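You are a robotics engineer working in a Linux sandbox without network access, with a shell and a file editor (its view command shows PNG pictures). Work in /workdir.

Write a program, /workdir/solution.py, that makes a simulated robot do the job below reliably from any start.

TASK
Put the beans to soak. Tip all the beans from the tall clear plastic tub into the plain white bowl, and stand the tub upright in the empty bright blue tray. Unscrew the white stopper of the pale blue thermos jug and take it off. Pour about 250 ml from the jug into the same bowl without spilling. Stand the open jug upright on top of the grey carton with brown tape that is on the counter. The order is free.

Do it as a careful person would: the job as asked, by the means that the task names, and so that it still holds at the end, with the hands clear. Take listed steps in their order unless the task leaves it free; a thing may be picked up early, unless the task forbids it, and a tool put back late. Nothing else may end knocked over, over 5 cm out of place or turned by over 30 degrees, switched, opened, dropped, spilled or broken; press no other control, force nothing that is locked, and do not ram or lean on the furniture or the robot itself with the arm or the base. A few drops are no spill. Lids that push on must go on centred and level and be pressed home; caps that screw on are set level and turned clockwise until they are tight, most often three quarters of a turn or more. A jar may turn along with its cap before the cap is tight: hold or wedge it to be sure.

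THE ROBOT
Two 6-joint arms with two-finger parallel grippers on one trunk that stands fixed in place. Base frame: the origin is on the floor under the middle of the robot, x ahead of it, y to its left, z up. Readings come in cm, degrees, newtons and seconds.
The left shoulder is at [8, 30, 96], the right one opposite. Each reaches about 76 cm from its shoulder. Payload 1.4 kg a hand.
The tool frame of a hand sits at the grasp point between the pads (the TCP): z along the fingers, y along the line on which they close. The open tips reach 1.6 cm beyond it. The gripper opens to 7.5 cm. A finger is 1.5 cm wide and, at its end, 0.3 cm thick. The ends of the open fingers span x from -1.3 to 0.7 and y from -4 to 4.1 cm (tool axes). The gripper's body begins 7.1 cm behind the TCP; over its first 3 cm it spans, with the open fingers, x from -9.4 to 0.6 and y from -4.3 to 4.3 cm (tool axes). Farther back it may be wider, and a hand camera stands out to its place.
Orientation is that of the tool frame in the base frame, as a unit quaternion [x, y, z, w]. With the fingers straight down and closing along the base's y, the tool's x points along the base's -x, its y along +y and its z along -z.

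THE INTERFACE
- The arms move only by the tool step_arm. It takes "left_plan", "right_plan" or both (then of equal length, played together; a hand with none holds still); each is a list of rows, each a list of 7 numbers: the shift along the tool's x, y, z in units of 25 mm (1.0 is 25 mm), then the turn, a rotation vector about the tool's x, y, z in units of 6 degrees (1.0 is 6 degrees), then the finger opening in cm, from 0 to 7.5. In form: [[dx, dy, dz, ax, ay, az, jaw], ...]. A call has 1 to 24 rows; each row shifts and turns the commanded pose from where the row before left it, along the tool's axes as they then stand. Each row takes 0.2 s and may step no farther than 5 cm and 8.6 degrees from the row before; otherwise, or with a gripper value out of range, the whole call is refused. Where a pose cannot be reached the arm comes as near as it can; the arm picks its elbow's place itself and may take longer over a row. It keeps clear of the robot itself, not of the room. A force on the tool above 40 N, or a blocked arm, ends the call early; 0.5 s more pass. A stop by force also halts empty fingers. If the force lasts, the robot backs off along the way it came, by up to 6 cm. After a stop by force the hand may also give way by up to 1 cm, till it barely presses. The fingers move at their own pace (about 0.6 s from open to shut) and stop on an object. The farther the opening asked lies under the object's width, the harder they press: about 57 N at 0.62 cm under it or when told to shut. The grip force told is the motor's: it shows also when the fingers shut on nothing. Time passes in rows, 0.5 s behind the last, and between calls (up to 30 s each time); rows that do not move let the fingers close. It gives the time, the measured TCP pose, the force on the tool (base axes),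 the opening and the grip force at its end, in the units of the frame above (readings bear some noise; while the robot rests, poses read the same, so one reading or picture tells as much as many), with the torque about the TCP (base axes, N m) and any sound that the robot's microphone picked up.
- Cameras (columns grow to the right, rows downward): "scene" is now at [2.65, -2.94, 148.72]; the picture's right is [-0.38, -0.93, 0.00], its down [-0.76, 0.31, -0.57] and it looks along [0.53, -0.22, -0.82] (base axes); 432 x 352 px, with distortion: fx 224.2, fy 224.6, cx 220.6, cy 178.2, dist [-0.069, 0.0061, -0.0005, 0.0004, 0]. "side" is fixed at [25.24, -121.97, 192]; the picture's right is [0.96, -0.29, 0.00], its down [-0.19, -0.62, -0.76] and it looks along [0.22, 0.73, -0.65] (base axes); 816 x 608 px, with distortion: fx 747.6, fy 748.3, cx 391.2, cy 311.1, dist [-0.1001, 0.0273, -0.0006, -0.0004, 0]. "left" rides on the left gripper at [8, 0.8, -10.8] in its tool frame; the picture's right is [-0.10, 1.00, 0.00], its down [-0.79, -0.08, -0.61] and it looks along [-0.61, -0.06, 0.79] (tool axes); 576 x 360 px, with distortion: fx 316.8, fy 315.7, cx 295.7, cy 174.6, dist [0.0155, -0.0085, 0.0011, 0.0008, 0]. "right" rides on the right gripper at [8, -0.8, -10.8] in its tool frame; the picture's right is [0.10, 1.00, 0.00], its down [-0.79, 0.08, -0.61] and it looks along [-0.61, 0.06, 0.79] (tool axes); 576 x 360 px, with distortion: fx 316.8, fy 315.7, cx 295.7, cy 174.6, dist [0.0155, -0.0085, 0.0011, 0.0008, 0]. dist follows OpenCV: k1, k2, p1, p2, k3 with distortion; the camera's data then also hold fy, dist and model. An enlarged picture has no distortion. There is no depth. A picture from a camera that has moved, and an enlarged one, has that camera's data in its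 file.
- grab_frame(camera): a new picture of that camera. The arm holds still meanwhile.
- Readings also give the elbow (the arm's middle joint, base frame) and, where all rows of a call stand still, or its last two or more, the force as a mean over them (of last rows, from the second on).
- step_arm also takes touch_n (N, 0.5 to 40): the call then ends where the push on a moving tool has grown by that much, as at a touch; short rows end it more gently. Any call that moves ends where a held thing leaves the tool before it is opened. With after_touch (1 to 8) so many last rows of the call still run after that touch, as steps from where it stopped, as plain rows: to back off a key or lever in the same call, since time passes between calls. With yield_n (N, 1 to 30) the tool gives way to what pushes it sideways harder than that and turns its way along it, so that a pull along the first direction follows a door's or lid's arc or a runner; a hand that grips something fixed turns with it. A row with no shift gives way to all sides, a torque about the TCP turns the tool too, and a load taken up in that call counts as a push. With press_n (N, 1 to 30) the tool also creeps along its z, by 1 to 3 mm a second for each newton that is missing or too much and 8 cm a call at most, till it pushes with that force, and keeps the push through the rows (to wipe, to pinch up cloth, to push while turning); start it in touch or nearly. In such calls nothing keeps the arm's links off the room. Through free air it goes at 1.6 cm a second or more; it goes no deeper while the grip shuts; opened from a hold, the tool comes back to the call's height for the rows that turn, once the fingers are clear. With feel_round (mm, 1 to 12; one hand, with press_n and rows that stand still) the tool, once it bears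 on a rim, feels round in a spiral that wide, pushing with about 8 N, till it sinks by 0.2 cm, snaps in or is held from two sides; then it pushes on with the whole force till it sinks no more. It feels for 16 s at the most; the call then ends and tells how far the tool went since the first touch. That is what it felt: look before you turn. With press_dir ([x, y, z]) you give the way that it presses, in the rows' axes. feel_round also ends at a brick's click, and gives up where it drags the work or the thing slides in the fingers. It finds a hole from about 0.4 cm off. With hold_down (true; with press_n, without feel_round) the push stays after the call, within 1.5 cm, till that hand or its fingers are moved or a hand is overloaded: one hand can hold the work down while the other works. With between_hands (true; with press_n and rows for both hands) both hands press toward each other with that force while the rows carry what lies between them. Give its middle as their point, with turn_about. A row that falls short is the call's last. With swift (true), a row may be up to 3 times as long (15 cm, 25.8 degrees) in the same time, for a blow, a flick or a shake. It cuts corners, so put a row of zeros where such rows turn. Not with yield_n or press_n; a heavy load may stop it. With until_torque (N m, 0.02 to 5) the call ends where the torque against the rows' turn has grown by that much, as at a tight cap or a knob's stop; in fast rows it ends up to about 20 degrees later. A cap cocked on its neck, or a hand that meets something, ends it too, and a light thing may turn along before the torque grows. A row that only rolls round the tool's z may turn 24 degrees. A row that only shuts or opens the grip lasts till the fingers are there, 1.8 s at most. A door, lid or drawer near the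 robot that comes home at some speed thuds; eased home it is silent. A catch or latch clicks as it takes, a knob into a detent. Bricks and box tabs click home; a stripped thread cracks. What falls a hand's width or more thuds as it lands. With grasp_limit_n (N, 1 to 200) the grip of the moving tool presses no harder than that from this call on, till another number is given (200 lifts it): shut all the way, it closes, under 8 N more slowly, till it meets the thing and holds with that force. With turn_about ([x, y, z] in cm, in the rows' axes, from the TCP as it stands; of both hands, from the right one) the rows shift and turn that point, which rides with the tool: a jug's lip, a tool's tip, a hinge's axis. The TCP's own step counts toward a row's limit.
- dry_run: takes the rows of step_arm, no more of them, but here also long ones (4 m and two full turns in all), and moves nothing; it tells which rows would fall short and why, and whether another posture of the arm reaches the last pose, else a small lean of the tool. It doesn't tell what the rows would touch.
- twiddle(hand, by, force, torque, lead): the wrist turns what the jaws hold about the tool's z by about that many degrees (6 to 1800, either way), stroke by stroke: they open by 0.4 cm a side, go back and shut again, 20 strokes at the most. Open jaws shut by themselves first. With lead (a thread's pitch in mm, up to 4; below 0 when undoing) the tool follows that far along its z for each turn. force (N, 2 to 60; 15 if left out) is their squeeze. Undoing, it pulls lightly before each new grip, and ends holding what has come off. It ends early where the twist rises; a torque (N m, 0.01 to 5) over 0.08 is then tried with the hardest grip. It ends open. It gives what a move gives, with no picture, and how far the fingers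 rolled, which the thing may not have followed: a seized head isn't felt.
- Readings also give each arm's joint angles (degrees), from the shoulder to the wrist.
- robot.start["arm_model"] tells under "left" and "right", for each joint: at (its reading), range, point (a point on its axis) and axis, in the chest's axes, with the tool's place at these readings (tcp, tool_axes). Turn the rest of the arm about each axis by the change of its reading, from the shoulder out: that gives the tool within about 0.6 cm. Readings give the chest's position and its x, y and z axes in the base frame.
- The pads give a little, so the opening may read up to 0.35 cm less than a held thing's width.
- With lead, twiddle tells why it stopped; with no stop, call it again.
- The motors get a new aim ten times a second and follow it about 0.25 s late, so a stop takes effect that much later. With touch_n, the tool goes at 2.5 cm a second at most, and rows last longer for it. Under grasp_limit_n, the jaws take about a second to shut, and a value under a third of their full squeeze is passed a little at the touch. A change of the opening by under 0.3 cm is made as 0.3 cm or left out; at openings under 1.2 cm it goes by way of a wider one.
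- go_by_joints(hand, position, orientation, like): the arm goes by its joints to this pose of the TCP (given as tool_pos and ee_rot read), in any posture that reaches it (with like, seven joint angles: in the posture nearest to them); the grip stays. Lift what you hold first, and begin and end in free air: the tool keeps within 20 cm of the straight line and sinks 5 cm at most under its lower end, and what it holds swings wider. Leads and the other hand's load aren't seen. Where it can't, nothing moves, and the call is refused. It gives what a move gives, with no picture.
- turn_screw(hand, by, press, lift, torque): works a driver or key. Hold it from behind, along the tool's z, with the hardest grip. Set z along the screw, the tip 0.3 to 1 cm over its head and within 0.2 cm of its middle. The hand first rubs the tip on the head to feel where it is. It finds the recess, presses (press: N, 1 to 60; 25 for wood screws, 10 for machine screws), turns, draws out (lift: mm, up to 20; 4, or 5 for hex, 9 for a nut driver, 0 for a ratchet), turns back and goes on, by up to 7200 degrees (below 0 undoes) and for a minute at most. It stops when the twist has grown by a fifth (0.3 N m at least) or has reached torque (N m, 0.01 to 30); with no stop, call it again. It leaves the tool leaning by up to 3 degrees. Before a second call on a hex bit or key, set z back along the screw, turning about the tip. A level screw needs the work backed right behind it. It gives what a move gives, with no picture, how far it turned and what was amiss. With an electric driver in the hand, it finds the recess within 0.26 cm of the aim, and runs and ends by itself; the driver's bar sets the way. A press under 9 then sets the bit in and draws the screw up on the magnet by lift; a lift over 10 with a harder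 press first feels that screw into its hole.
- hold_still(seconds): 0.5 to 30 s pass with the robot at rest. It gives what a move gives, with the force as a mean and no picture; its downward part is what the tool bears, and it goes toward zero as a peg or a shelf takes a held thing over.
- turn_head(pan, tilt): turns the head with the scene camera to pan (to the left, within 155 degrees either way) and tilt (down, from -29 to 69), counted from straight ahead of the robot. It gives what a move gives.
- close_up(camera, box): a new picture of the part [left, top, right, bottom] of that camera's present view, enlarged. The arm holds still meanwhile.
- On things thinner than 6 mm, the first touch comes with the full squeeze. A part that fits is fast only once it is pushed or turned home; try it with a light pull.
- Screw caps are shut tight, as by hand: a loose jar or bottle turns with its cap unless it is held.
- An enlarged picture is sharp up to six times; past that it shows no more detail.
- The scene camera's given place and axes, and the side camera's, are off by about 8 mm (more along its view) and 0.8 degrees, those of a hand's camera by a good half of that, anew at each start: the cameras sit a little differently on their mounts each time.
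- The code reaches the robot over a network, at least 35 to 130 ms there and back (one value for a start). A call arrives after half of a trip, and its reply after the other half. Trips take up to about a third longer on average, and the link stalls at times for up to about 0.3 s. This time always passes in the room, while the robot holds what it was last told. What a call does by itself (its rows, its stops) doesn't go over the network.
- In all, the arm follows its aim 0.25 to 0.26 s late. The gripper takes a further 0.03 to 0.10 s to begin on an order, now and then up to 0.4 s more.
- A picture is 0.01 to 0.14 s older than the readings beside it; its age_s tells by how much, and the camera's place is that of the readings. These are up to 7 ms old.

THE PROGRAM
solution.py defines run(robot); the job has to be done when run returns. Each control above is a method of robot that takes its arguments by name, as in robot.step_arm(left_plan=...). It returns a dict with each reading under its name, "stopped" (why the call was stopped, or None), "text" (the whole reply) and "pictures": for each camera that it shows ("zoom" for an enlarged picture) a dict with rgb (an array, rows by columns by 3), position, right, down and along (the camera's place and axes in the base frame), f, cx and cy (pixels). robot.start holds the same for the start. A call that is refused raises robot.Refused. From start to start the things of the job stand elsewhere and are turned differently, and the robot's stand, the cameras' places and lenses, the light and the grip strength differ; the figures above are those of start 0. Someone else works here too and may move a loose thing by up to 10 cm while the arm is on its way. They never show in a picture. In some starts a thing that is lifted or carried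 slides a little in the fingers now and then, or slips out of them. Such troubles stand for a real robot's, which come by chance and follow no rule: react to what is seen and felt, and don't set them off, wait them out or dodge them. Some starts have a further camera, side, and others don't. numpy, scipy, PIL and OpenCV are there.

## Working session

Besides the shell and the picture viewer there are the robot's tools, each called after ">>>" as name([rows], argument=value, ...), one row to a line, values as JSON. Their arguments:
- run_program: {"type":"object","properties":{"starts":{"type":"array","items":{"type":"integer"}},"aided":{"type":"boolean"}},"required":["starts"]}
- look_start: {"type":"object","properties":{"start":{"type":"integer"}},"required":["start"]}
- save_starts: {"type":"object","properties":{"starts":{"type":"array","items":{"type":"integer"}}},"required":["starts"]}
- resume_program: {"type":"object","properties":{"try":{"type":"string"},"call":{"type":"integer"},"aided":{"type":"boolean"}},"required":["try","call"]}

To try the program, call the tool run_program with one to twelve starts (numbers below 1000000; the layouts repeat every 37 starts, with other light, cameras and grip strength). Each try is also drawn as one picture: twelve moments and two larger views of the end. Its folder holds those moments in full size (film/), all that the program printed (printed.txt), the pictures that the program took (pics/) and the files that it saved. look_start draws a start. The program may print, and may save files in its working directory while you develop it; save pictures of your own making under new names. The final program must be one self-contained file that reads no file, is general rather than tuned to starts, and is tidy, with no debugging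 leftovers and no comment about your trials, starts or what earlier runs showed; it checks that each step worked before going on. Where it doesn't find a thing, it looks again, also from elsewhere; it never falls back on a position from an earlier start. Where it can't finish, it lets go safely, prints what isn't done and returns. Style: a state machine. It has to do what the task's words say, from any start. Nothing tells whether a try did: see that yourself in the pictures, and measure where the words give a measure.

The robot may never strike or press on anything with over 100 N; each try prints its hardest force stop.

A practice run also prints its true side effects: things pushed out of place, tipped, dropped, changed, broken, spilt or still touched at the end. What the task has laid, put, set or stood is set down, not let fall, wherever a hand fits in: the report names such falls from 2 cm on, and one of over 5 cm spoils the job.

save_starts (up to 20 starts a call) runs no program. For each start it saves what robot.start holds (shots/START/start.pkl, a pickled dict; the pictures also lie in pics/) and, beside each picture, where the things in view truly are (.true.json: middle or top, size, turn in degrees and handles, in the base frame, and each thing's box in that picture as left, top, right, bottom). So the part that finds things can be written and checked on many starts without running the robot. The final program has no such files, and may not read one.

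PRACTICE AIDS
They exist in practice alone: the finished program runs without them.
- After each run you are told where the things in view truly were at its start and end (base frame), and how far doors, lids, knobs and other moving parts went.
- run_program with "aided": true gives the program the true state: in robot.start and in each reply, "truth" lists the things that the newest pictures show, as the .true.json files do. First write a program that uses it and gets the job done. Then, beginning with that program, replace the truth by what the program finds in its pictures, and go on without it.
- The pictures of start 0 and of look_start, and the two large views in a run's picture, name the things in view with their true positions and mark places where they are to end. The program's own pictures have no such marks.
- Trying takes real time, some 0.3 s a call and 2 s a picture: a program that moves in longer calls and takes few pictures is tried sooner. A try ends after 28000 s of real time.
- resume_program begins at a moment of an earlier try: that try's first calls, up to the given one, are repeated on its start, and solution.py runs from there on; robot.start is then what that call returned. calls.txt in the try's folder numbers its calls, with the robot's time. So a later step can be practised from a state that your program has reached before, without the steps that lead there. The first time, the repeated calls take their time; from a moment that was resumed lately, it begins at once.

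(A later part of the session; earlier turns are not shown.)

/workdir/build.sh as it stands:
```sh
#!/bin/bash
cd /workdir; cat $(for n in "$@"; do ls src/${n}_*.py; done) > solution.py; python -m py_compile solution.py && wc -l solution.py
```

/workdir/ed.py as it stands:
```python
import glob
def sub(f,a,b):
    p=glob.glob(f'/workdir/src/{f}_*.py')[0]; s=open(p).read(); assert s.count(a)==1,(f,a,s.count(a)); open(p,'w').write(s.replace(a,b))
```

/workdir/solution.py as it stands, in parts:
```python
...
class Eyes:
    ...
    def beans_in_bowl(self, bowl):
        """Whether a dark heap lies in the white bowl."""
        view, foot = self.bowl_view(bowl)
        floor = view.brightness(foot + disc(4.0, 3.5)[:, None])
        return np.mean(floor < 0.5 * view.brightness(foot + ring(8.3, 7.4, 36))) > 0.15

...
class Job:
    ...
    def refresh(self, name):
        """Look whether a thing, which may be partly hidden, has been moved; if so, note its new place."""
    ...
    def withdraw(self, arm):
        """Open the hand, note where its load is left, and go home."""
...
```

View /workdir/runs/041_start218/film.png

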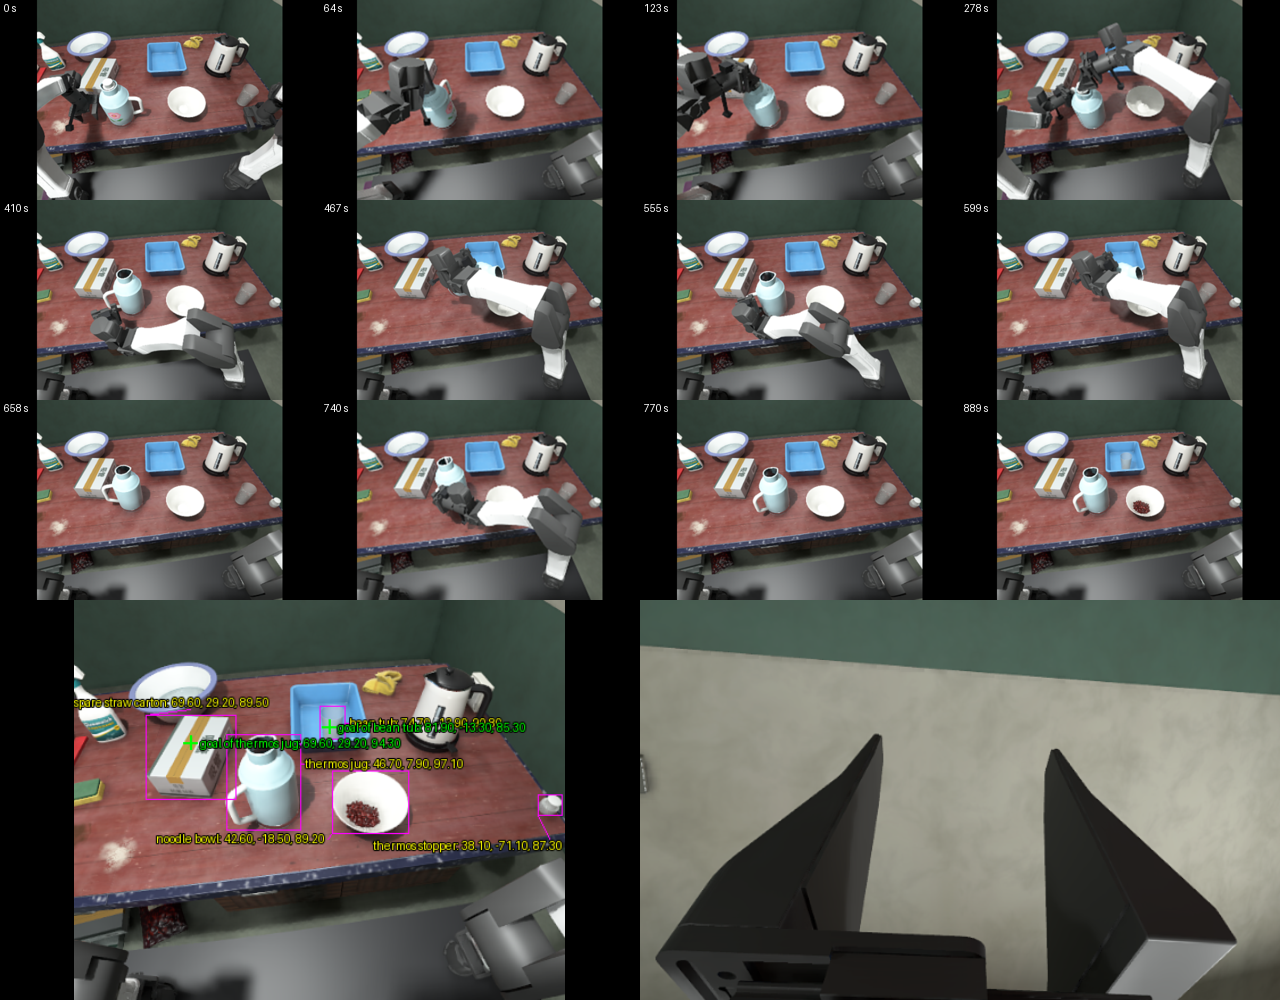

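```bash
cd /workdir && python - <<'E'
from ed import sub
sub(80,'''        self.turner.jug_side = self.holder.jug_side
''','''        if self.done["water"]:                          # in pouring, an arm with this grip would hide the bowl
            self.turner.jug_side = self.holder.jug_side
''')
E
./build.sh 10 20 30 40 50 60 70 72 74 80 95 96 97 && (time (echo 1 2 3 12 13 17 27 36 34 7| tr ' ' '\n' | xargs -P 2 -n1 python fake.py > /tmp/fake.out 2>&1)); for i in 1 2 3 12 13 17 27 36 34 7; do echo $i $(grep -h -E "SETBACK|Traceback" /tmp/fk/$i/log.txt | sort | uniq -c | cut -c1-110) $(grep -h RIGHTING /tmp/fk/$i/log.txt | awk 'NR%2==0' | cut -c13-) $(grep -h '== end' /tmp/fk/$i/log.txt | grep -c False); done
```

```text
2093 solution.py
1 left right [38. 9. 85.3] -78 right left [50. 9. 85.3] 12 0
2 left right [38. 6. 85.3] -82 right left [47. 3. 85.3] -6 0
3 left right [38. 9. 85.3] -78 right left [50. 6. 85.3] -6 0
12 left right [41. 3. 85.3] -83 right left [47. 6. 85.3] -4 0
13 left right [38. 9. 85.3] -78 right left [50. 9. 85.3] -3 0
17 left right [38. 9. 85.3] -78 right left [50. 9. 85.3] -3 0
27 left right [38. 9. 85.3] -78 right left [47. 21. 85.3] -9 0
36 right left [47. -0. 85.3] -24 0
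34 right left [47. -3. 85.3] -12 0
7 7 !! SETBACK hold_jug Setback('no clear way for the right arm') left right [50. 6. 85.3] -29 1
real	1m16.233s
user	2m21.990s
sys	0m6.342s
```

```bash
cd /workdir && python - <<'E'
from ed import sub
sub(80,'''        self.withdraw(arm)
        self.done["beans"] &= self.eyes.beans_in_bowl(self.things["bowl"])
        return self.review
''','''        self.withdraw(arm)
        return self.review
''')
sub(80,'''                self.refresh(name)
        return self.choose
''','''                self.refresh(name)
        elif self.done["beans"]:
            self.refresh("bowl")
            self.done["beans"] = self.eyes.beans_in_bowl(self.things["bowl"])
        return self.choose
''')
E
./build.sh 10 20 30 40 50 60 70 72 74 80 95 96 && (echo 4 36| tr ' ' '\n' | xargs -P 2 -n1 python fake.py) && grep -E "SETBACK|Traceback|== end" /tmp/fk/{4,36}/log.txt; ./build.sh 10 20 30 40 50 60 70 72 74 80 && awk 'length > 120 {print FILENAME": "FNR}' solution.py; mkdir -p old/v35; cp src/* solution.py old/v35/ 2>/dev/null
```

```text
2084 solution.py
The bowl holds 224 ml.
36 right sim 397 calls 349 cpu 13 2
The bowl holds 224 ml.
4 left sim 332 calls 282 cpu 14 1
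/tmp/fk/4/log.txt:== end 282 t332 {'stopper': True, 'water': True, 'jug': True, 'beans': True, 'tub': True}
/tmp/fk/36/log.txt:== end 349 t397 {'stopper': True, 'water': True, 'jug': True, 'beans': True, 'tub': True}
1959 solution.py
```

>>> run_program(starts=[224,225,226,227,228,229,230,231,232,233,234,235])

```text
start 224: the program ran to its end; ended at 436 s after 378 calls; force stops 0; side effects: none; picture: runs/042_start224/film.png
truly, at the start (base frame, cm): bean tub middle [38.5, -46.5, 90.5], turned 23.0 degrees; noodle bowl middle [42.4, -27.8, 89.2], turned -86.0 degrees; blue tray top [81.1, -26.0, 85.3], turned -91.0 degrees; thermos jug middle [45.9, 3.4, 97.1], turned 20.0 degrees; spare straw carton middle [72.7, 14.5, 89.5], turned 91.0 degrees; thermos stopper middle [43.1, 2.4, 109.3], turned 20.0 degrees; sponge middle [62.0, 53.0, 86.6]; kettle switch middle [61.6, -60.2, 88.8], turned to 0.0 degrees (shut 0.0, open 14.0); tool drawer middle [50.6, -53.8, 70.4], slid to 0.0 (shut 0.0, open 33.0)
truly, at the end (base frame, cm): bean tub middle [74.4, -22.5, 90.8], turned 4.0 degrees; noodle bowl middle [42.4, -27.8, 89.2], turned -86.0 degrees; blue tray top [81.0, -26.0, 85.3], turned -91.0 degrees; thermos jug middle [68.8, 17.1, 106.0], turned 135.0 degrees; spare straw carton middle [72.7, 14.5, 89.5], turned 91.0 degrees; wiping cloth middle [38.1, 81.6, 86.5], its own corners [[35.0, 78.1, 85.3], [29.4, 86.3, 86.4], [40.9, 93.8, 86.6], [39.4, 74.0, 87.4]], 48% lying open; large preserved egg middle [48.8, 70.4, 92.5], turned -95.0 degrees; thermos stopper middle [47.0, -66.3, 87.3], turned 146.0 degrees; large preserved egg middle [49.3, 75.8, 92.5], turned 85.0 degrees; large preserved egg middle [49.7, 81.2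, 92.5], turned -96.0 degrees
truly, parts that move: kettle switch turns from 0 (shut) to 14 (open) degrees: 0 at the start, 0 to 0 on the way, 0 at the end; tool drawer slides from 0 (shut) to 330 (open) mm: 0 at the start, 0 to 0 on the way, 0 at the end; stock drawer slides from 0 (shut) to 330 (open) mm: 0 at the start, 0 to 0 on the way, 0 at the end; kettle lid turns from 0 (shut) to 82 (open) degrees: -0 at the start, -0 to -0 on the way, -0 at the end; spray bottle trigger turns from 0 (shut) to 20 (open) degrees: -0 at the start, -0 to -0 on the way, -0 at the end
The bowl holds 265 ml.

start 225: the program ran to its end; ended at 579 s after 513 calls; force stops 0; side effects: none; picture: runs/042_start225/film.png
truly, at the start (base frame, cm): bean tub middle [43.8, -58.6, 90.5], turned 7.0 degrees; noodle bowl middle [44.8, -25.9, 89.2], turned -67.0 degrees; blue tray top [86.0, -20.9, 85.3], turned -94.0 degrees; thermos jug middle [39.4, 4.0, 97.1], turned -70.0 degrees; spare straw carton middle [69.5, 21.1, 89.5], turned 117.0 degrees; thermos stopper middle [38.4, 6.8, 109.3], turned -70.0 degrees; kettle switch middle [61.6, -55.2, 88.8], turned to 0.0 degrees (shut 0.0, open 14.0); tool drawer middle [50.6, -48.8, 70.4], slid to 0.0 (shut 0.0, open 33.0); stock drawer middle [50.6, 7.7, 70.4], slid to 0.0 (shut 0.0, open 33.0)
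truly, at the end (base frame, cm): bean tub middle [79.6, -23.3, 90.8], turned 40.0 degrees; noodle bowl middle [44.8, -25.9, 89.2], turned -67.0 degrees; blue tray top [86.0, -20.9, 85.3], turned -94.0 degrees; thermos jug middle [64.3, 23.3, 106.1], turned 138.0 degrees; spare straw carton middle [69.5, 21.1, 89.5], turned 117.0 degrees; thermos stopper middle [35.6, -45.9, 87.3], turned 96.0 degrees; large preserved egg middle [48.8, 75.4, 92.5], turned -95.0 degrees; wiping cloth middle [38.1, 86.6, 86.5], its own corners [[35.0, 83.1, 85.3], [29.4, 91.3, 86.4], [40.9, 98.8, 86.6], [39.4, 79.0, 87.4]], 48% lying open; large preserved egg middle [49.3, 80.8, 92.5], turned 85.0 degrees
truly, parts that move: kettle switch turns from 0 (shut) to 14 (open) degrees: 0 at the start, 0 to 0 on the way, 0 at the end; tool drawer slides from 0 (shut) to 330 (open) mm: 0 at the start, 0 to 0 on the way, 0 at the end; stock drawer slides from 0 (shut) to 330 (open) mm: 0 at the start, 0 to 0 on the way, 0 at the end; kettle lid turns from 0 (shut) to 82 (open) degrees: -0 at the start, -0 to -0 on the way, -0 at the end; spray bottle trigger turns from 0 (shut) to 20 (open) degrees: -0 at the start, -0 to -0 on the way, -0 at the end
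The bowl holds 255 ml.

start 226: the program ran to its end; ended at 444 s after 371 calls; force stops 0; side effects: none; picture: runs/042_start226/film.png
truly, at the start (base frame, cm): bean tub middle [35.1, -48.3, 90.5], turned -15.0 degrees; noodle bowl middle [45.3, -18.4, 89.2], turned -118.0 degrees; blue tray top [79.0, -19.0, 85.3], turned 0.0 degrees; thermos jug middle [42.0, 15.7, 97.1], turned 53.0 degrees; spare straw carton middle [72.4, 13.1, 89.5], turned 110.0 degrees; thermos stopper middle [40.2, 13.3, 109.3], turned 53.0 degrees; stock drawer middle [50.6, 12.7, 70.4], slid to 0.0 (shut 0.0, open 33.0); kettle switch middle [61.6, -50.2, 88.8], turned to 0.0 degrees (shut 0.0, open 14.0); tool drawer middle [50.6, -43.8, 70.4], slid to 0.0 (shut 0.0, open 33.0); sponge middle [62.0, 63.0, 86.6]
truly, at the end (base frame, cm): bean tub middle [76.0, -25.6, 90.8], turned 62.0 degrees; noodle bowl middle [45.3, -18.4, 89.2], turned -118.0 degrees; blue tray top [78.9, -19.0, 85.3], turned 0.0 degrees; thermos jug middle [68.7, 15.4, 106.0], turned 122.0 degrees; spare straw carton middle [72.4, 13.1, 89.5], turned 109.0 degrees; thermos stopper middle [48.1, -62.4, 87.3], turned 177.0 degrees; large preserved egg middle [48.8, 80.4, 92.5], turned -95.0 degrees
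truly, parts that move: stock drawer slides from 0 (shut) to 330 (open) mm: 0 at the start, 0 to 0 on the way, 0 at the end; kettle switch turns from 0 (shut) to 14 (open) degrees: 0 at the start, 0 to 0 on the way, 0 at the end; tool drawer slides from 0 (shut) to 330 (open) mm: 0 at the start, 0 to 0 on the way, 0 at the end; kettle lid turns from 0 (shut) to 82 (open) degrees: -0 at the start, -0 to -0 on the way, -0 at the end
The bowl holds 232 ml.

start 227: the program ran to its end; ended at 685 s after 588 calls; force stops 0; side effects: none; picture: runs/042_start227/film.png
truly, at the start (base frame, cm): bean tub middle [37.6, -44.5, 90.5], turned 175.0 degrees; noodle bowl middle [50.4, -12.8, 89.2], turned -80.0 degrees; blue tray top [79.0, -19.0, 85.3], turned 0.0 degrees; thermos jug middle [45.0, 18.7, 97.1], turned 104.0 degrees; spare straw carton middle [67.8, 24.0, 89.5], turned -96.0 degrees; thermos stopper middle [45.7, 15.8, 109.3], turned 104.0 degrees; stock drawer middle [50.6, 12.7, 70.4], slid to 0.0 (shut 0.0, open 33.0); kettle switch middle [61.6, -50.2, 88.8], turned to 0.0 degrees (shut 0.0, open 14.0); tool drawer middle [50.6, -43.8, 70.4], slid to 0.0 (shut 0.0, open 33.0)
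truly, at the end (base frame, cm): bean tub middle [76.5, -27.6, 90.8], turned -76.0 degrees; noodle bowl middle [50.4, -12.8, 89.2], turned -80.0 degrees; blue tray top [78.9, -19.4, 85.3], turned 0.0 degrees; thermos jug middle [65.9, 26.2, 106.1], turned 143.0 degrees; spare straw carton middle [67.8, 24.0, 89.5], turned -96.0 degrees; thermos stopper middle [46.8, -58.1, 87.3], turned 166.0 degrees; large preserved egg middle [48.8, 80.4, 92.5], turned -95.0 degrees; wiping cloth middle [38.1, 91.6, 86.5], its own corners [[35.0, 88.1, 85.3], [29.4, 96.3, 86.4], [40.9, 103.8, 86.6], [39.4, 84.0, 87.4]], 48% lying open
truly, parts that move: stock drawer slides from 0 (shut) to 330 (open) mm: 0 at the start, 0 to 0 on the way, 0 at the end; kettle switch turns from 0 (shut) to 14 (open) degrees: 0 at the start, 0 to 0 on the way, 0 at the end; tool drawer slides from 0 (shut) to 330 (open) mm: 0 at the start, 0 to 0 on the way, 0 at the end; kettle lid turns from 0 (shut) to 82 (open) degrees: -0 at the start, -0 to -0 on the way, -0 at the end
unscrew: the right hand does not see the jug
unscrew: the right hand does not see the jug
The bowl holds 250 ml.

start 228: the program ran to its end; ended at 538 s after 462 calls; force stops 0; side effects: none; picture: runs/042_start228/film.png
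truly, at the start (base frame, cm): bean tub middle [52.4, -32.1, 90.5], turned 113.0 degrees; noodle bowl middle [40.8, -11.2, 89.2], turned 161.0 degrees; blue tray top [79.0, -9.0, 85.3], turned 0.0 degrees; thermos jug middle [48.3, 25.2, 97.1], turned 179.0 degrees; spare straw carton middle [82.1, 18.2, 89.5], turned -178.0 degrees; tool drawer middle [50.6, -33.8, 70.4], slid to 0.0 (shut 0.0, open 33.0); stock drawer middle [50.6, 22.7, 70.4], slid to 0.0 (shut 0.0, open 33.0); thermos stopper middle [51.3, 25.2, 109.3], turned 179.0 degrees; kettle switch middle [61.6, -40.2, 88.8], turned to 0.0 degrees (shut 0.0, open 14.0); sponge middle [62.0, 73.0, 86.6]; kettle middle [71.5, -41.3, 96.4], turned -110.0 degrees; kettle base middle [72.6, -38.3, 86.1], turned -110.0 degrees
truly, at the end (base frame, cm): bean tub middle [79.3, -15.6, 90.8], turned 129.0 degrees; noodle bowl middle [40.8, -11.2, 89.2], turned 161.0 degrees; blue tray top [79.0, -9.0, 85.3], turned 0.0 degrees; thermos jug middle [75.6, 21.1, 106.1], turned 118.0 degrees; spare straw carton middle [82.1, 18.2, 89.5], turned -178.0 degrees; thermos stopper middle [38.1, -46.3, 87.3], turned 154.0 degrees
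truly, parts that move: tool drawer slides from 0 (shut) to 330 (open) mm: 0 at the start, 0 to 0 on the way, 0 at the end; stock drawer slides from 0 (shut) to 330 (open) mm: 0 at the start, 0 to 0 on the way, 0 at the end; kettle switch turns from 0 (shut) to 14 (open) degrees: 0 at the start, 0 to 0 on the way, 0 at the end; kettle lid turns from 0 (shut) to 82 (open) degrees: -0 at the start, -0 to -0 on the way, -0 at the end
The bowl holds 250 ml.

start 229: the simulator could not run this start; take another

start 230: the program ran to its end; ended at 516 s after 451 calls; force stops 0; side effects: none; picture: runs/042_start230/film.png
truly, at the start (base frame, cm): bean tub middle [41.6, -70.0, 90.5], turned 145.0 degrees; noodle bowl middle [46.3, -31.1, 89.2], turned 86.0 degrees; blue tray top [79.0, -39.0, 85.3], turned 0.0 degrees; thermos jug middle [40.2, -8.9, 97.1], turned -33.0 degrees; spare straw carton middle [76.9, -11.6, 89.5], turned -8.0 degrees; large preserved egg middle [48.8, 60.4, 92.5], turned -95.0 degrees; sponge middle [62.0, 43.0, 86.6]; thermos stopper middle [37.7, -7.3, 109.3], turned -33.0 degrees; bag drawer middle [50.7, 44.0, 70.5], slid to 0.0 (shut 0.0, open 33.0); large preserved egg middle [49.3, 65.8, 92.5], turned 85.0 degrees; small preserved egg middle [53.7, 61.7, 87.2], turned 90.0 degrees; small preserved egg middle [48.5, 66.8, 87.2], turned 89.0 degrees; large preserved egg middle [55.0, 65.3, 92.5], turned 85.0 degrees
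truly, at the end (base frame, cm): bean tub middle [77.0, -42.1, 90.8], turned -103.0 degrees; noodle bowl middle [46.3, -31.1, 89.2], turned 86.0 degrees; blue tray top [79.0, -39.0, 85.3], turned 0.0 degrees; thermos jug middle [70.9, -14.4, 106.1], turned -102.0 degrees; spare straw carton middle [76.9, -11.6, 89.5], turned -8.0 degrees; wiping cloth middle [38.1, 71.6, 86.5], its own corners [[35.0, 68.1, 85.3], [29.4, 76.3, 86.4], [40.9, 83.8, 86.6], [39.4, 64.0, 87.4]], 48% lying open; large preserved egg middle [48.8, 60.4, 92.5], turned -95.0 degrees; large preserved egg middle [49.3, 65.8, 92.5], turned 85.0 degrees; large preserved egg middle [49.7, 71.2, 92.5], turned -96.0 degrees; small preserved egg middle [48.5, 66.8, 87.2], turned 89.0 degrees; large egg box lid middle [52.6, 70.9, 94.8], turned to -0.0 degrees (shut 0.0, open 170.0); small preserved egg middle [48.4, 71.7, 87.2], turned -90.0 degrees; thermos stopper middle [37.4, 34.4, 87.3], turned 165.0 degrees; small egg box lid middle [51.1, 71.5, 89.3], turned to -0.0 degrees (shut 0.0, open 170.0); large egg box middle [52.6, 70.9, 91.4], turned -95.0 degrees; large preserved egg middle [55.0, 65.3, 92.5], turned 85.0 degrees
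truly, parts that move: bag drawer slides from 0 (shut) to 330 (open) mm: 0 at the start, 0 to 0 on the way, 0 at the end; large egg box lid turns from 0 (shut) to 170 (open) degrees: -0 at the start, -0 to -0 on the way, -0 at the end; small egg box lid turns from 0 (shut) to 170 (open) degrees: -0 at the start, -0 to -0 on the way, -0 at the end; stock drawer slides from 0 (shut) to 330 (open) mm: 0 at the start, 0 to 0 on the way, 0 at the end; kettle lid turns from 0 (shut) to 82 (open) degrees: -0 at the start, -0 to -0 on the way, -0 at the end; kettle switch turns from 0 (shut) to 14 (open) degrees: 0 at the start, 0 to 0 on the way, 0 at the end; tool drawer slides from 0 (shut) to 330 (open) mm: 0 at the start, 0 to 0 on the way, 0 at the end
The bowl holds 241 ml.

start 231: the program ran to its end; ended at 547 s after 481 calls; force stops 0; side effects: none; picture: runs/042_start231/film.png
truly, at the start (base frame, cm): bean tub middle [51.1, -39.0, 90.5], turned 153.0 degrees; noodle bowl middle [49.7, -14.2, 89.2], turned 46.0 degrees; blue tray top [81.6, -13.4, 85.3], turned 94.0 degrees; thermos jug middle [40.9, 15.7, 97.1], turned -51.0 degrees; spare straw carton middle [70.3, 17.2, 89.5], turned -71.0 degrees; tool drawer middle [50.6, -43.8, 70.4], slid to 0.0 (shut 0.0, open 33.0); kettle switch middle [61.6, -50.2, 88.8], turned to 0.0 degrees (shut 0.0, open 14.0); thermos stopper middle [39.0, 18.0, 109.3], turned -51.0 degrees; sponge middle [62.0, 63.0, 86.6]; stock drawer middle [50.6, 12.7, 70.4], slid to 0.0 (shut 0.0, open 33.0); kettle middle [71.5, -51.3, 96.4], turned -110.0 degrees; kettle base middle [72.6, -48.3, 86.1], turned -110.0 degrees; kettle lid middle [72.5, -48.7, 106.5], turned to -0.0 degrees (shut 0.0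, open 82.0)
truly, at the end (base frame, cm): bean tub middle [74.2, -18.8, 90.8], turned -152.0 degrees; noodle bowl middle [49.7, -14.2, 89.2], turned 46.0 degrees; blue tray top [81.5, -13.5, 85.3], turned 94.0 degrees; thermos jug middle [69.0, 20.3, 106.1], turned 127.0 degrees; spare straw carton middle [70.3, 17.2, 89.5], turned -71.0 degrees; thermos stopper middle [36.0, -59.2, 87.3], turned 133.0 degrees; wiping cloth middle [38.1, 91.6, 86.5], its own corners [[35.0, 88.1, 85.3], [29.4, 96.3, 86.4], [40.9, 103.8, 86.6], [39.4, 84.0, 87.4]], 48% lying open
truly, parts that move: tool drawer slides from 0 (shut) to 330 (open) mm: 0 at the start, 0 to 0 on the way, 0 at the end; kettle switch turns from 0 (shut) to 14 (open) degrees: 0 at the start, 0 to 0 on the way, 0 at the end; stock drawer slides from 0 (shut) to 330 (open) mm: 0 at the start, 0 to 0 on the way, 0 at the end; kettle lid turns from 0 (shut) to 82 (open) degrees: -0 at the start, -0 to -0 on the way, -0 at the end; bag drawer slides from 0 (shut) to 330 (open) mm: 0 at the start, 0 to 0 on the way, 0 at the end
The bowl holds 250 ml.

start 232: the program ran to its end; ended at 363 s after 310 calls; force stops 0; side effects: none; picture: runs/042_start232/film.png
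truly, at the start (base frame, cm): bean tub middle [47.9, -40.9, 90.5], turned -109.0 degrees; noodle bowl middle [46.2, -13.1, 89.2], turned -170.0 degrees; blue tray top [79.0, -19.0, 85.3], turned 0.0 degrees; thermos jug middle [35.3, 20.4, 97.1], turned 119.0 degrees; spare straw carton middle [72.7, 13.5, 89.5], turned -177.0 degrees; stock drawer middle [50.6, 12.7, 70.4], slid to 0.0 (shut 0.0, open 33.0); thermos stopper middle [36.7, 17.8, 109.3], turned 119.0 degrees; tool drawer middle [50.6, -43.8, 70.4], slid to 0.0 (shut 0.0, open 33.0); kettle switch middle [61.6, -50.2, 88.8], turned to 0.0 degrees (shut 0.0, open 14.0); sponge middle [62.0, 63.0, 86.6]; bag drawer middle [50.7, 64.0, 70.5], slid to 0.0 (shut 0.0, open 33.0); kettle middle [71.5, -51.3, 96.4], turned -110.0 degrees; kettle base middle [72.6, -48.3, 86.1], turned -110.0 degrees; kettle lid middle [72.5, -48.7, 106.5], turned to -0.0 degrees (shut 0.0, open 82.0)
truly, at the end (base frame, cm): bean tub middle [77.7, -27.7, 90.8], turned -73.0 degrees; noodle bowl middle [46.2, -13.1, 89.2], turned -170.0 degrees; blue tray top [79.0, -19.0, 85.3], turned 0.0 degrees; thermos jug middle [35.3, 20.4, 97.1], turned 119.0 degrees; spare straw carton middle [72.7, 13.5, 89.5], turned -177.0 degrees; large preserved egg middle [48.8, 80.4, 92.5], turned -95.0 degrees; wiping cloth middle [38.1, 91.6, 86.5], its own corners [[35.0, 88.1, 85.3], [29.4, 96.3, 86.4], [40.9, 103.8, 86.6], [39.4, 84.0, 87.4]], 48% lying open
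truly, parts that move: stock drawer slides from 0 (shut) to 330 (open) mm: 0 at the start, 0 to 0 on the way, 0 at the end; tool drawer slides from 0 (shut) to 330 (open) mm: 0 at the start, 0 to 0 on the way, 0 at the end; kettle switch turns from 0 (shut) to 14 (open) degrees: 0 at the start, 0 to 0 on the way, 0 at the end; bag drawer slides from 0 (shut) to 330 (open) mm: 0 at the start, 0 to 0 on the way, 0 at the end; kettle lid turns from 0 (shut) to 82 (open) degrees: -0 at the start, -0 to -0 on the way, -0 at the end
survey: the jug is not to be seen
turn_jug: found no way to turn the jug's handle towards a hand
hold_jug: the right hand does not see the jug
hold_jug: no clear way for the right arm
hold_jug: no clear way for the right arm
hold_jug: no clear way for the right arm
hold_jug: no clear way for the right arm
hold_jug: no clear way for the right arm
Not done: the bowl does not hold the water
Not done: the jug does not stand on the carton

start 233: the program ran to its end; ended at 480 s after 401 calls; force stops 0; side effects: none; picture: runs/042_start233/film.png
truly, at the start (base frame, cm): bean tub middle [41.9, -42.1, 90.5], turned -65.0 degrees; noodle bowl middle [53.6, -13.3, 89.2], turned -9.0 degrees; blue tray top [79.0, -9.0, 85.3], turned 0.0 degrees; thermos jug middle [47.6, 19.7, 97.1], turned 70.0 degrees; spare straw carton middle [69.1, 24.3, 89.5], turned -84.0 degrees; stock drawer middle [50.6, 22.7, 70.4], slid to 0.0 (shut 0.0, open 33.0); thermos stopper middle [46.6, 16.9, 109.3], turned 70.0 degrees; kettle switch middle [61.6, -40.2, 88.8], turned to 0.0 degrees (shut 0.0, open 14.0); tool drawer middle [50.6, -33.8, 70.4], slid to 0.0 (shut 0.0, open 33.0); kettle middle [71.5, -41.3, 96.4], turned -110.0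 degrees; kettle base middle [72.6, -38.3, 86.1], turned -110.0 degrees
truly, at the end (base frame, cm): bean tub middle [78.7, -18.3, 90.8], turned 4.0 degrees; noodle bowl middle [53.6, -13.3, 89.2], turned -9.0 degrees; blue tray top [79.0, -9.1, 85.3], turned 0.0 degrees; thermos jug middle [66.0, 26.6, 106.0], turned 134.0 degrees; spare straw carton middle [69.1, 24.3, 89.5], turned -84.0 degrees
truly, parts that move: stock drawer slides from 0 (shut) to 330 (open) mm: 0 at the start, 0 to 0 on the way, 0 at the end; kettle switch turns from 0 (shut) to 14 (open) degrees: 0 at the start, 0 to 0 on the way, 0 at the end; tool drawer slides from 0 (shut) to 330 (open) mm: 0 at the start, 0 to 0 on the way, 0 at the end; kettle lid turns from 0 (shut) to 82 (open) degrees: -0 at the start, -0 to -0 on the way, -0 at the end
The bowl holds 232 ml.

start 234: the program ran to its end; ended at 492 s after 443 calls; force stops 0; side effects: none; picture: runs/042_start234/film.png
truly, at the start (base frame, cm): bean tub middle [38.4, -44.6, 90.5], turned 10.0 degrees; noodle bowl middle [40.2, -26.5, 89.2], turned 79.0 degrees; blue tray top [77.3, -29.0, 85.3], turned -177.0 degrees; thermos jug middle [47.2, -2.7, 97.1], turned -55.0 degrees; spare straw carton middle [72.1, 5.7, 89.5], turned -70.0 degrees; thermos stopper middle [45.5, -0.3, 109.3], turned -55.0 degrees; sponge middle [62.0, 53.0, 86.6]; kettle switch middle [61.6, -60.2, 88.8], turned to 0.0 degrees (shut 0.0, open 14.0); tool drawer middle [50.6, -53.8, 70.4], slid to 0.0 (shut 0.0, open 33.0)
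truly, at the end (base frame, cm): bean tub middle [76.6, -25.0, 90.8], turned 3.0 degrees; noodle bowl middle [40.2, -26.5, 89.2], turned 79.0 degrees; blue tray top [77.3, -29.0, 85.3], turned -177.0 degrees; thermos jug middle [71.2, 9.3, 106.0], turned 113.0 degrees; spare straw carton middle [72.1, 5.7, 89.5], turned -70.0 degrees; wiping cloth middle [38.1, 81.6, 86.5], its own corners [[35.0, 78.1, 85.3], [29.4, 86.3, 86.4], [40.9, 93.8, 86.6], [39.4, 74.0, 87.4]], 48% lying open; large preserved egg middle [48.8, 70.4, 92.5], turned -95.0 degrees; thermos stopper middle [47.1, -65.9, 87.3], turned 173.0 degrees; large preserved egg middle [49.3, 75.8, 92.5], turned 85.0 degrees; small preserved egg middle [48.5, 76.8, 87.2], turned 89.0 degrees; large preserved egg middle [49.7, 81.2, 92.5], turned -96.0 degrees
truly, parts that move: kettle switch turns from 0 (shut) to 14 (open) degrees: 0 at the start, 0 to 0 on the way, 0 at the end; tool drawer slides from 0 (shut) to 330 (open) mm: 0 at the start, 0 to 0 on the way, 0 at the end; stock drawer slides from 0 (shut) to 330 (open) mm: 0 at the start, 0 to 0 on the way, 0 at the end; kettle lid turns from 0 (shut) to 82 (open) degrees: -0 at the start, -0 to -0 on the way, -0 at the end; spray bottle trigger turns from 0 (shut) to 20 (open) degrees: -0 at the start, -0 to -0 on the way, -0 at the end
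The bowl holds 255 ml.

start 235: the program ran to its end; ended at 551 s after 468 calls; force stops 0; side effects: none; picture: runs/042_start235/film.png
truly, at the start (base frame, cm): bean tub middle [32.1, -44.9, 90.5], turned 123.0 degrees; noodle bowl middle [50.1, -24.4, 89.2], turned -147.0 degrees; blue tray top [79.0, -29.0, 85.3], turned 0.0 degrees; thermos jug middle [53.7, 5.5, 97.1], turned 139.0 degrees; spare straw carton middle [75.7, 6.2, 89.5], turned 91.0 degrees; tool drawer middle [50.6, -53.8, 70.4], slid to 0.0 (shut 0.0, open 33.0); bag drawer middle [50.7, 54.0, 70.5], slid to 0.0 (shut 0.0, open 33.0); sponge middle [62.0, 53.0, 86.6]; kettle switch middle [61.6, -60.2, 88.8], turned to 0.0 degrees (shut 0.0, open 14.0); stock drawer middle [50.6, 2.7, 70.4], slid to 0.0 (shut 0.0, open 33.0); thermos stopper middle [56.0, 3.6, 109.3], turned 139.0 degrees; large preserved egg middle [48.8, 70.4, 92.5], turned -95.0 degrees; small preserved egg middle [53.7, 71.7, 87.2], turned 90.0 degrees; kettle middle [71.5, -61.3, 96.4], turned -110.0 degrees; kettle base middle [72.6, -58.3, 86.1], turned -110.0 degrees
truly, at the end (base frame, cm): bean tub middle [77.1, -36.2, 90.8], turned -130.0 degrees; noodle bowl middle [50.1, -24.4, 89.2], turned -147.0 degrees; blue tray top [79.0, -29.0, 85.3], turned 0.0 degrees; thermos jug middle [74.8, 12.3, 106.0], turned 114.0 degrees; spare straw carton middle [75.7, 6.2, 89.5], turned 91.0 degrees; thermos stopper middle [40.3, -66.0, 87.3], turned 178.0 degrees; wiping cloth middle [38.1, 81.6, 86.5], its own corners [[35.0, 78.1, 85.3], [29.4, 86.3, 86.4], [40.9, 93.8, 86.6], [39.4, 74.0, 87.4]], 48% lying open; large preserved egg middle [48.8, 70.4, 92.5], turned -95.0 degrees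; large preserved egg middle [49.3, 75.8, 92.5], turned 85.0 degrees; small preserved egg middle [48.5, 76.8, 87.2], turned 89.0 degrees; large preserved egg middle [49.7, 81.2, 92.5], turned -96.0 degrees
truly, parts that move: tool drawer slides from 0 (shut) to 330 (open) mm: 0 at the start, 0 to 0 on the way, 0 at the end; bag drawer slides from 0 (shut) to 330 (open) mm: 0 at the start, 0 to 0 on the way, 0 at the end; kettle switch turns from 0 (shut) to 14 (open) degrees: 0 at the start, 0 to 0 on the way, 0 at the end; stock drawer slides from 0 (shut) to 330 (open) mm: 0 at the start, 0 to 0 on the way, 0 at the end; large egg box lid turns from 0 (shut) to 170 (open) degrees: -0 at the start, -0 to -0 on the way, -0 at the end; kettle lid turns from 0 (shut) to 82 (open) degrees: -0 at the start, -0 to -0 on the way, -0 at the end; spray bottle trigger turns from 0 (shut) to 20 (open) degrees: -0 at the start, -0 to -0 on the way, -0 at the end
The bowl holds 270 ml.
```

```bash
cd /workdir; ls runs/042_start232/pics | grep png | tr '\n' ' ' | sed 's/.png//g' | cut -c1-1300; echo; awk '{ if ($4=="hold_still" && p=="hold_still") print $1, $2; p=$4 }' runs/042_start227/calls.txt | tr '\n' ';'; echo; ls runs/042_start227/pics | grep -E 'right.png|left.png' | tr '\n' ' ' | sed 's/.png//g'
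```

```text
000_left 000_right 000_scene 000_side 007_scene 008_zoom 009_zoom 010_zoom 013_scene 014_zoom 015_zoom 016_zoom 019_scene 020_zoom 021_zoom 022_zoom 025_scene 026_zoom 027_zoom 028_zoom 032_scene 033_zoom 034_zoom 035_zoom 038_scene 039_zoom 040_zoom 041_zoom 042_scene 043_zoom 044_scene 045_zoom 046_zoom 047_zoom 048_scene 049_zoom 051_scene 052_zoom 053_zoom 054_scene 056_scene 057_zoom 058_zoom 059_zoom 061_scene 062_zoom 063_zoom 064_zoom 065_scene 067_scene 070_scene 071_zoom 072_zoom 073_zoom 076_scene 077_zoom 078_zoom 079_zoom 080_zoom 081_zoom 083_zoom 084_zoom 085_scene 086_zoom 087_zoom 088_zoom 089_zoom 090_scene 091_zoom 092_zoom 093_zoom 094_scene 095_zoom 096_zoom 097_zoom 100_zoom 101_scene 102_zoom 103_zoom 104_zoom 108_right 119_scene 120_zoom 121_zoom 122_zoom 125_scene 126_zoom 127_zoom 128_zoom 131_scene 132_zoom 133_zoom 134_zoom 137_scene 138_zoom 139_zoom 140_zoom 141_zoom 142_zoom 144_scene 145_zoom 146_zoom 147_zoom 149_scene 150_zoom 151_scene 152_zoom 153_zoom 156_scene 158_scene 159_zoom 160_zoom 161_zoom 162_zoom 163_zoom 164_zoom 166_zoom 168_scene 169_zoom 170_scene 171_zoom 172_zoom 175_scene 177_scene 178_zoom 179_zoom 180_zoom 181_zoom 182_zoom 183_zoom 184_zoom 187_scene 188_zoom 189_scene 190_zoom 191_zoom 194_scene 196_scene 197_zoom 198_zoom

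215 237.6;302 346.8;
000_left 000_right 036_left 039_left 042_left 110_left 113_left 115_left 123_right 126_right 131_right 134_right 151_right 154_right 156_right 172_right 178_right 194_right 197_right 201_right 217_right 221_right 236_right 241_right 278_left 280_left 283_left 291_right 293_right 296_right 298_right 313_right 317_right 332_right 370_left 372_left 375_left 381_right 383_right 387_right 389_right 568_right 570_right 572_right 574_right 582_right 585_right 600_right 604_right 608_right 
```

View /workdir/runs/042_start232/film.png

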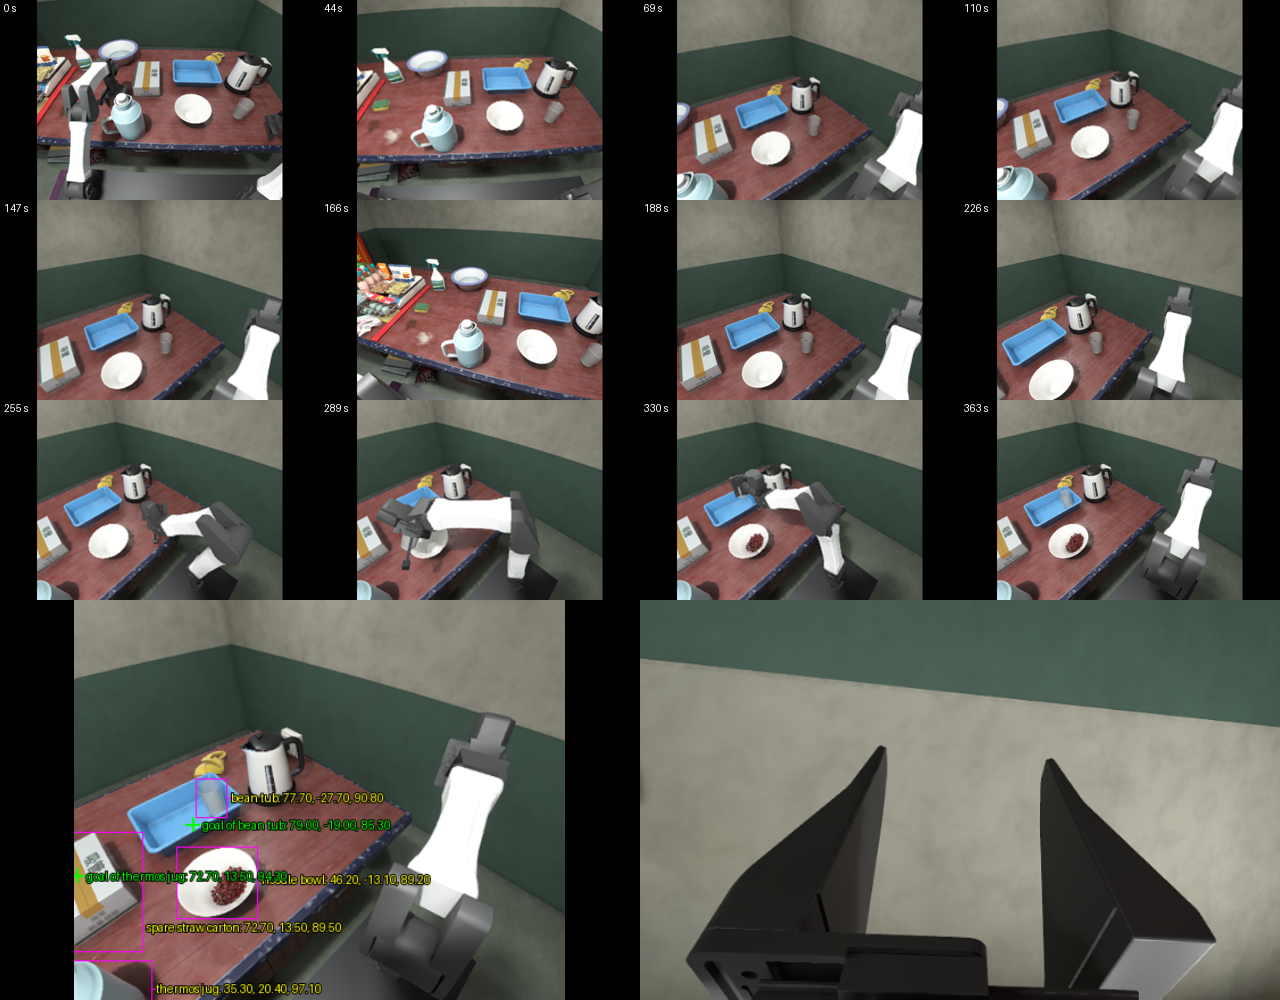

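```bash
cd /workdir; ls; ls runs 2>/dev/null | tail -30; cat /tmp/pm.py; cat /tmp/yw.py | head -60
```

```text
__pycache__
build.sh
dd.py
dev.py
ed.py
fake.py
layouts.py
lg.py
mkexp.py
mont.py
moved.py
old
pics
runs
shots
solution.py
src
start0
summ.py
t_cues.py
t_fing.py
t_gauge.py
t_knob.py
t_neck.py
t_plan.py
t_shape.py
t_sight.py
t_sight2.py
t_track.py
t_tub.py
t_tub2.py
t_unfold.py
t_water.py
t_wide.py
t_yaw.py
vis.py
039_start209
039_start210
039_start211
040_start212
040_start213
040_start214
040_start215
040_start216
040_start217
040_start218
040_start219
040_start220
040_start221
040_start222
040_start223
041_start212
041_start217
041_start218
041_start221
042_start224
042_start225
042_start226
042_start227
042_start228
042_start230
042_start231
042_start232
042_start233
042_start234
042_start235
import sys,glob,cv2,numpy as np
# pm.py cols run:n run:n ...
cols=int(sys.argv[1]); tiles=[]
for a in sys.argv[2:]:
    run,ns=a.split(':')
    for n in ns.split(','):
        p=glob.glob(f'/workdir/runs/{run}/pics/{int(n):03d}_*.png')[0]; im=cv2.imread(p); W=1500//cols; H=int(W*.68)
        s=min(W/im.shape[1],H/im.shape[0]); im=cv2.resize(im,None,fx=s,fy=s,interpolation=cv2.INTER_AREA); t=np.zeros((H,W,3),np.uint8); t[:im.shape[0],:im.shape[1]]=im[:H,:W]
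        cv2.putText(t,run.split('start')[-1]+' '+p.split('/')[-1][:-4],(4,16),0,.5,(0,255,255),1); tiles.append(t)
while len(tiles)%cols: tiles.append(np.zeros_like(tiles[0]))
cv2.imwrite('/tmp/pm.png',np.vstack([np.hstack(tiles[k:k+cols]) for k in range(0,len(tiles),cols)]))
import sys,json; sys.path.insert(0,'/workdir')
from vis import *
def pic(run,n):
    p=glob.glob(f'/workdir/runs/{run}/pics/{n:03d}_*.png')[0]; d=json.load(open(p[:-3]+'json')); d=dict(d.get('camera_data',d)); d['rgb']=cv2.imread(p)[:,:,::-1]; return View(d)
if __name__=='__main__':
  ims=[]
  for run,w,zs,m in (('040_start212',101,(102,103,104),105),('040_start212',135,(136,137,138),140),('040_start218',101,(102,103,104),105),('040_start218',133,(134,135,136),137)):
    wide=pic(run,w); look=LOOKS['jug']
    places=vector(*grid(np.arange(30,60,1.5),np.arange(0,40,1.5),[85.]))
    c=candidates(wide,look,places); spread=(4.0,4.0,3.0,2.0,2.0,8.0); best=(-9,)
    for p,z in zip(c,zs):
        v=pic(run,z); b=v.fit(bare_jug_outline,p,spread,look.middle); t=turned_jug(v,look,b[0]); f,mm=v.fit(look.outline,t,spread,look.middle)
        e=evidence(look,v.eye_of(f),mm)
        print(run,z,'bare',origin(b[0]),round(b[1],2),'turned',round(bearing(t[:3,0])),'fit',origin(f),round(bearing(f[:3,0])),round(mm,2),round(e),'eye bearing',round(bearing(v.eye_of(f))))
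        if e>best[0]: best=(e,f,v,b[0])
    f,v=best[1:3]; v2=pic(run,m); mo,mm=v2.fit(JUG_MOUTH.outline,f,(1.8,1.8,1.8,2,2,22),JUG_MOUTH.middle); print('   mouth',round(bearing(mo[:3,0])),round(mm,2))
    b=best[3]; y0=bearing(b[:3,0]); ys=np.arange(130,215,5.); P=b@spin(Z,ys-y0)
    print('   ',dict(zip(ys.astype(int).tolist(),[round(float(evidence(look,v.eye_of(p),v.match(p[None],look.outline(v.eye_of(p)),2.0)[0]))) for p in P])))
    ims+= [cv2.resize(draw(v,[(f,look.outline,(0,255,0))],2),(700,560)),cv2.resize(draw(v2,[(mo,JUG_MOUTH.outline,(0,255,0)),(mo,loop_outline,(0,0,255))],2),(700,560))]
  cv2.imwrite('/tmp/yw.png',cv2.resize(np.vstack([np.hstack(ims[k:k+4]) for k in (0,4)]),None,fx=.6,fy=.6,interpolation=cv2.INTER_AREA))
```

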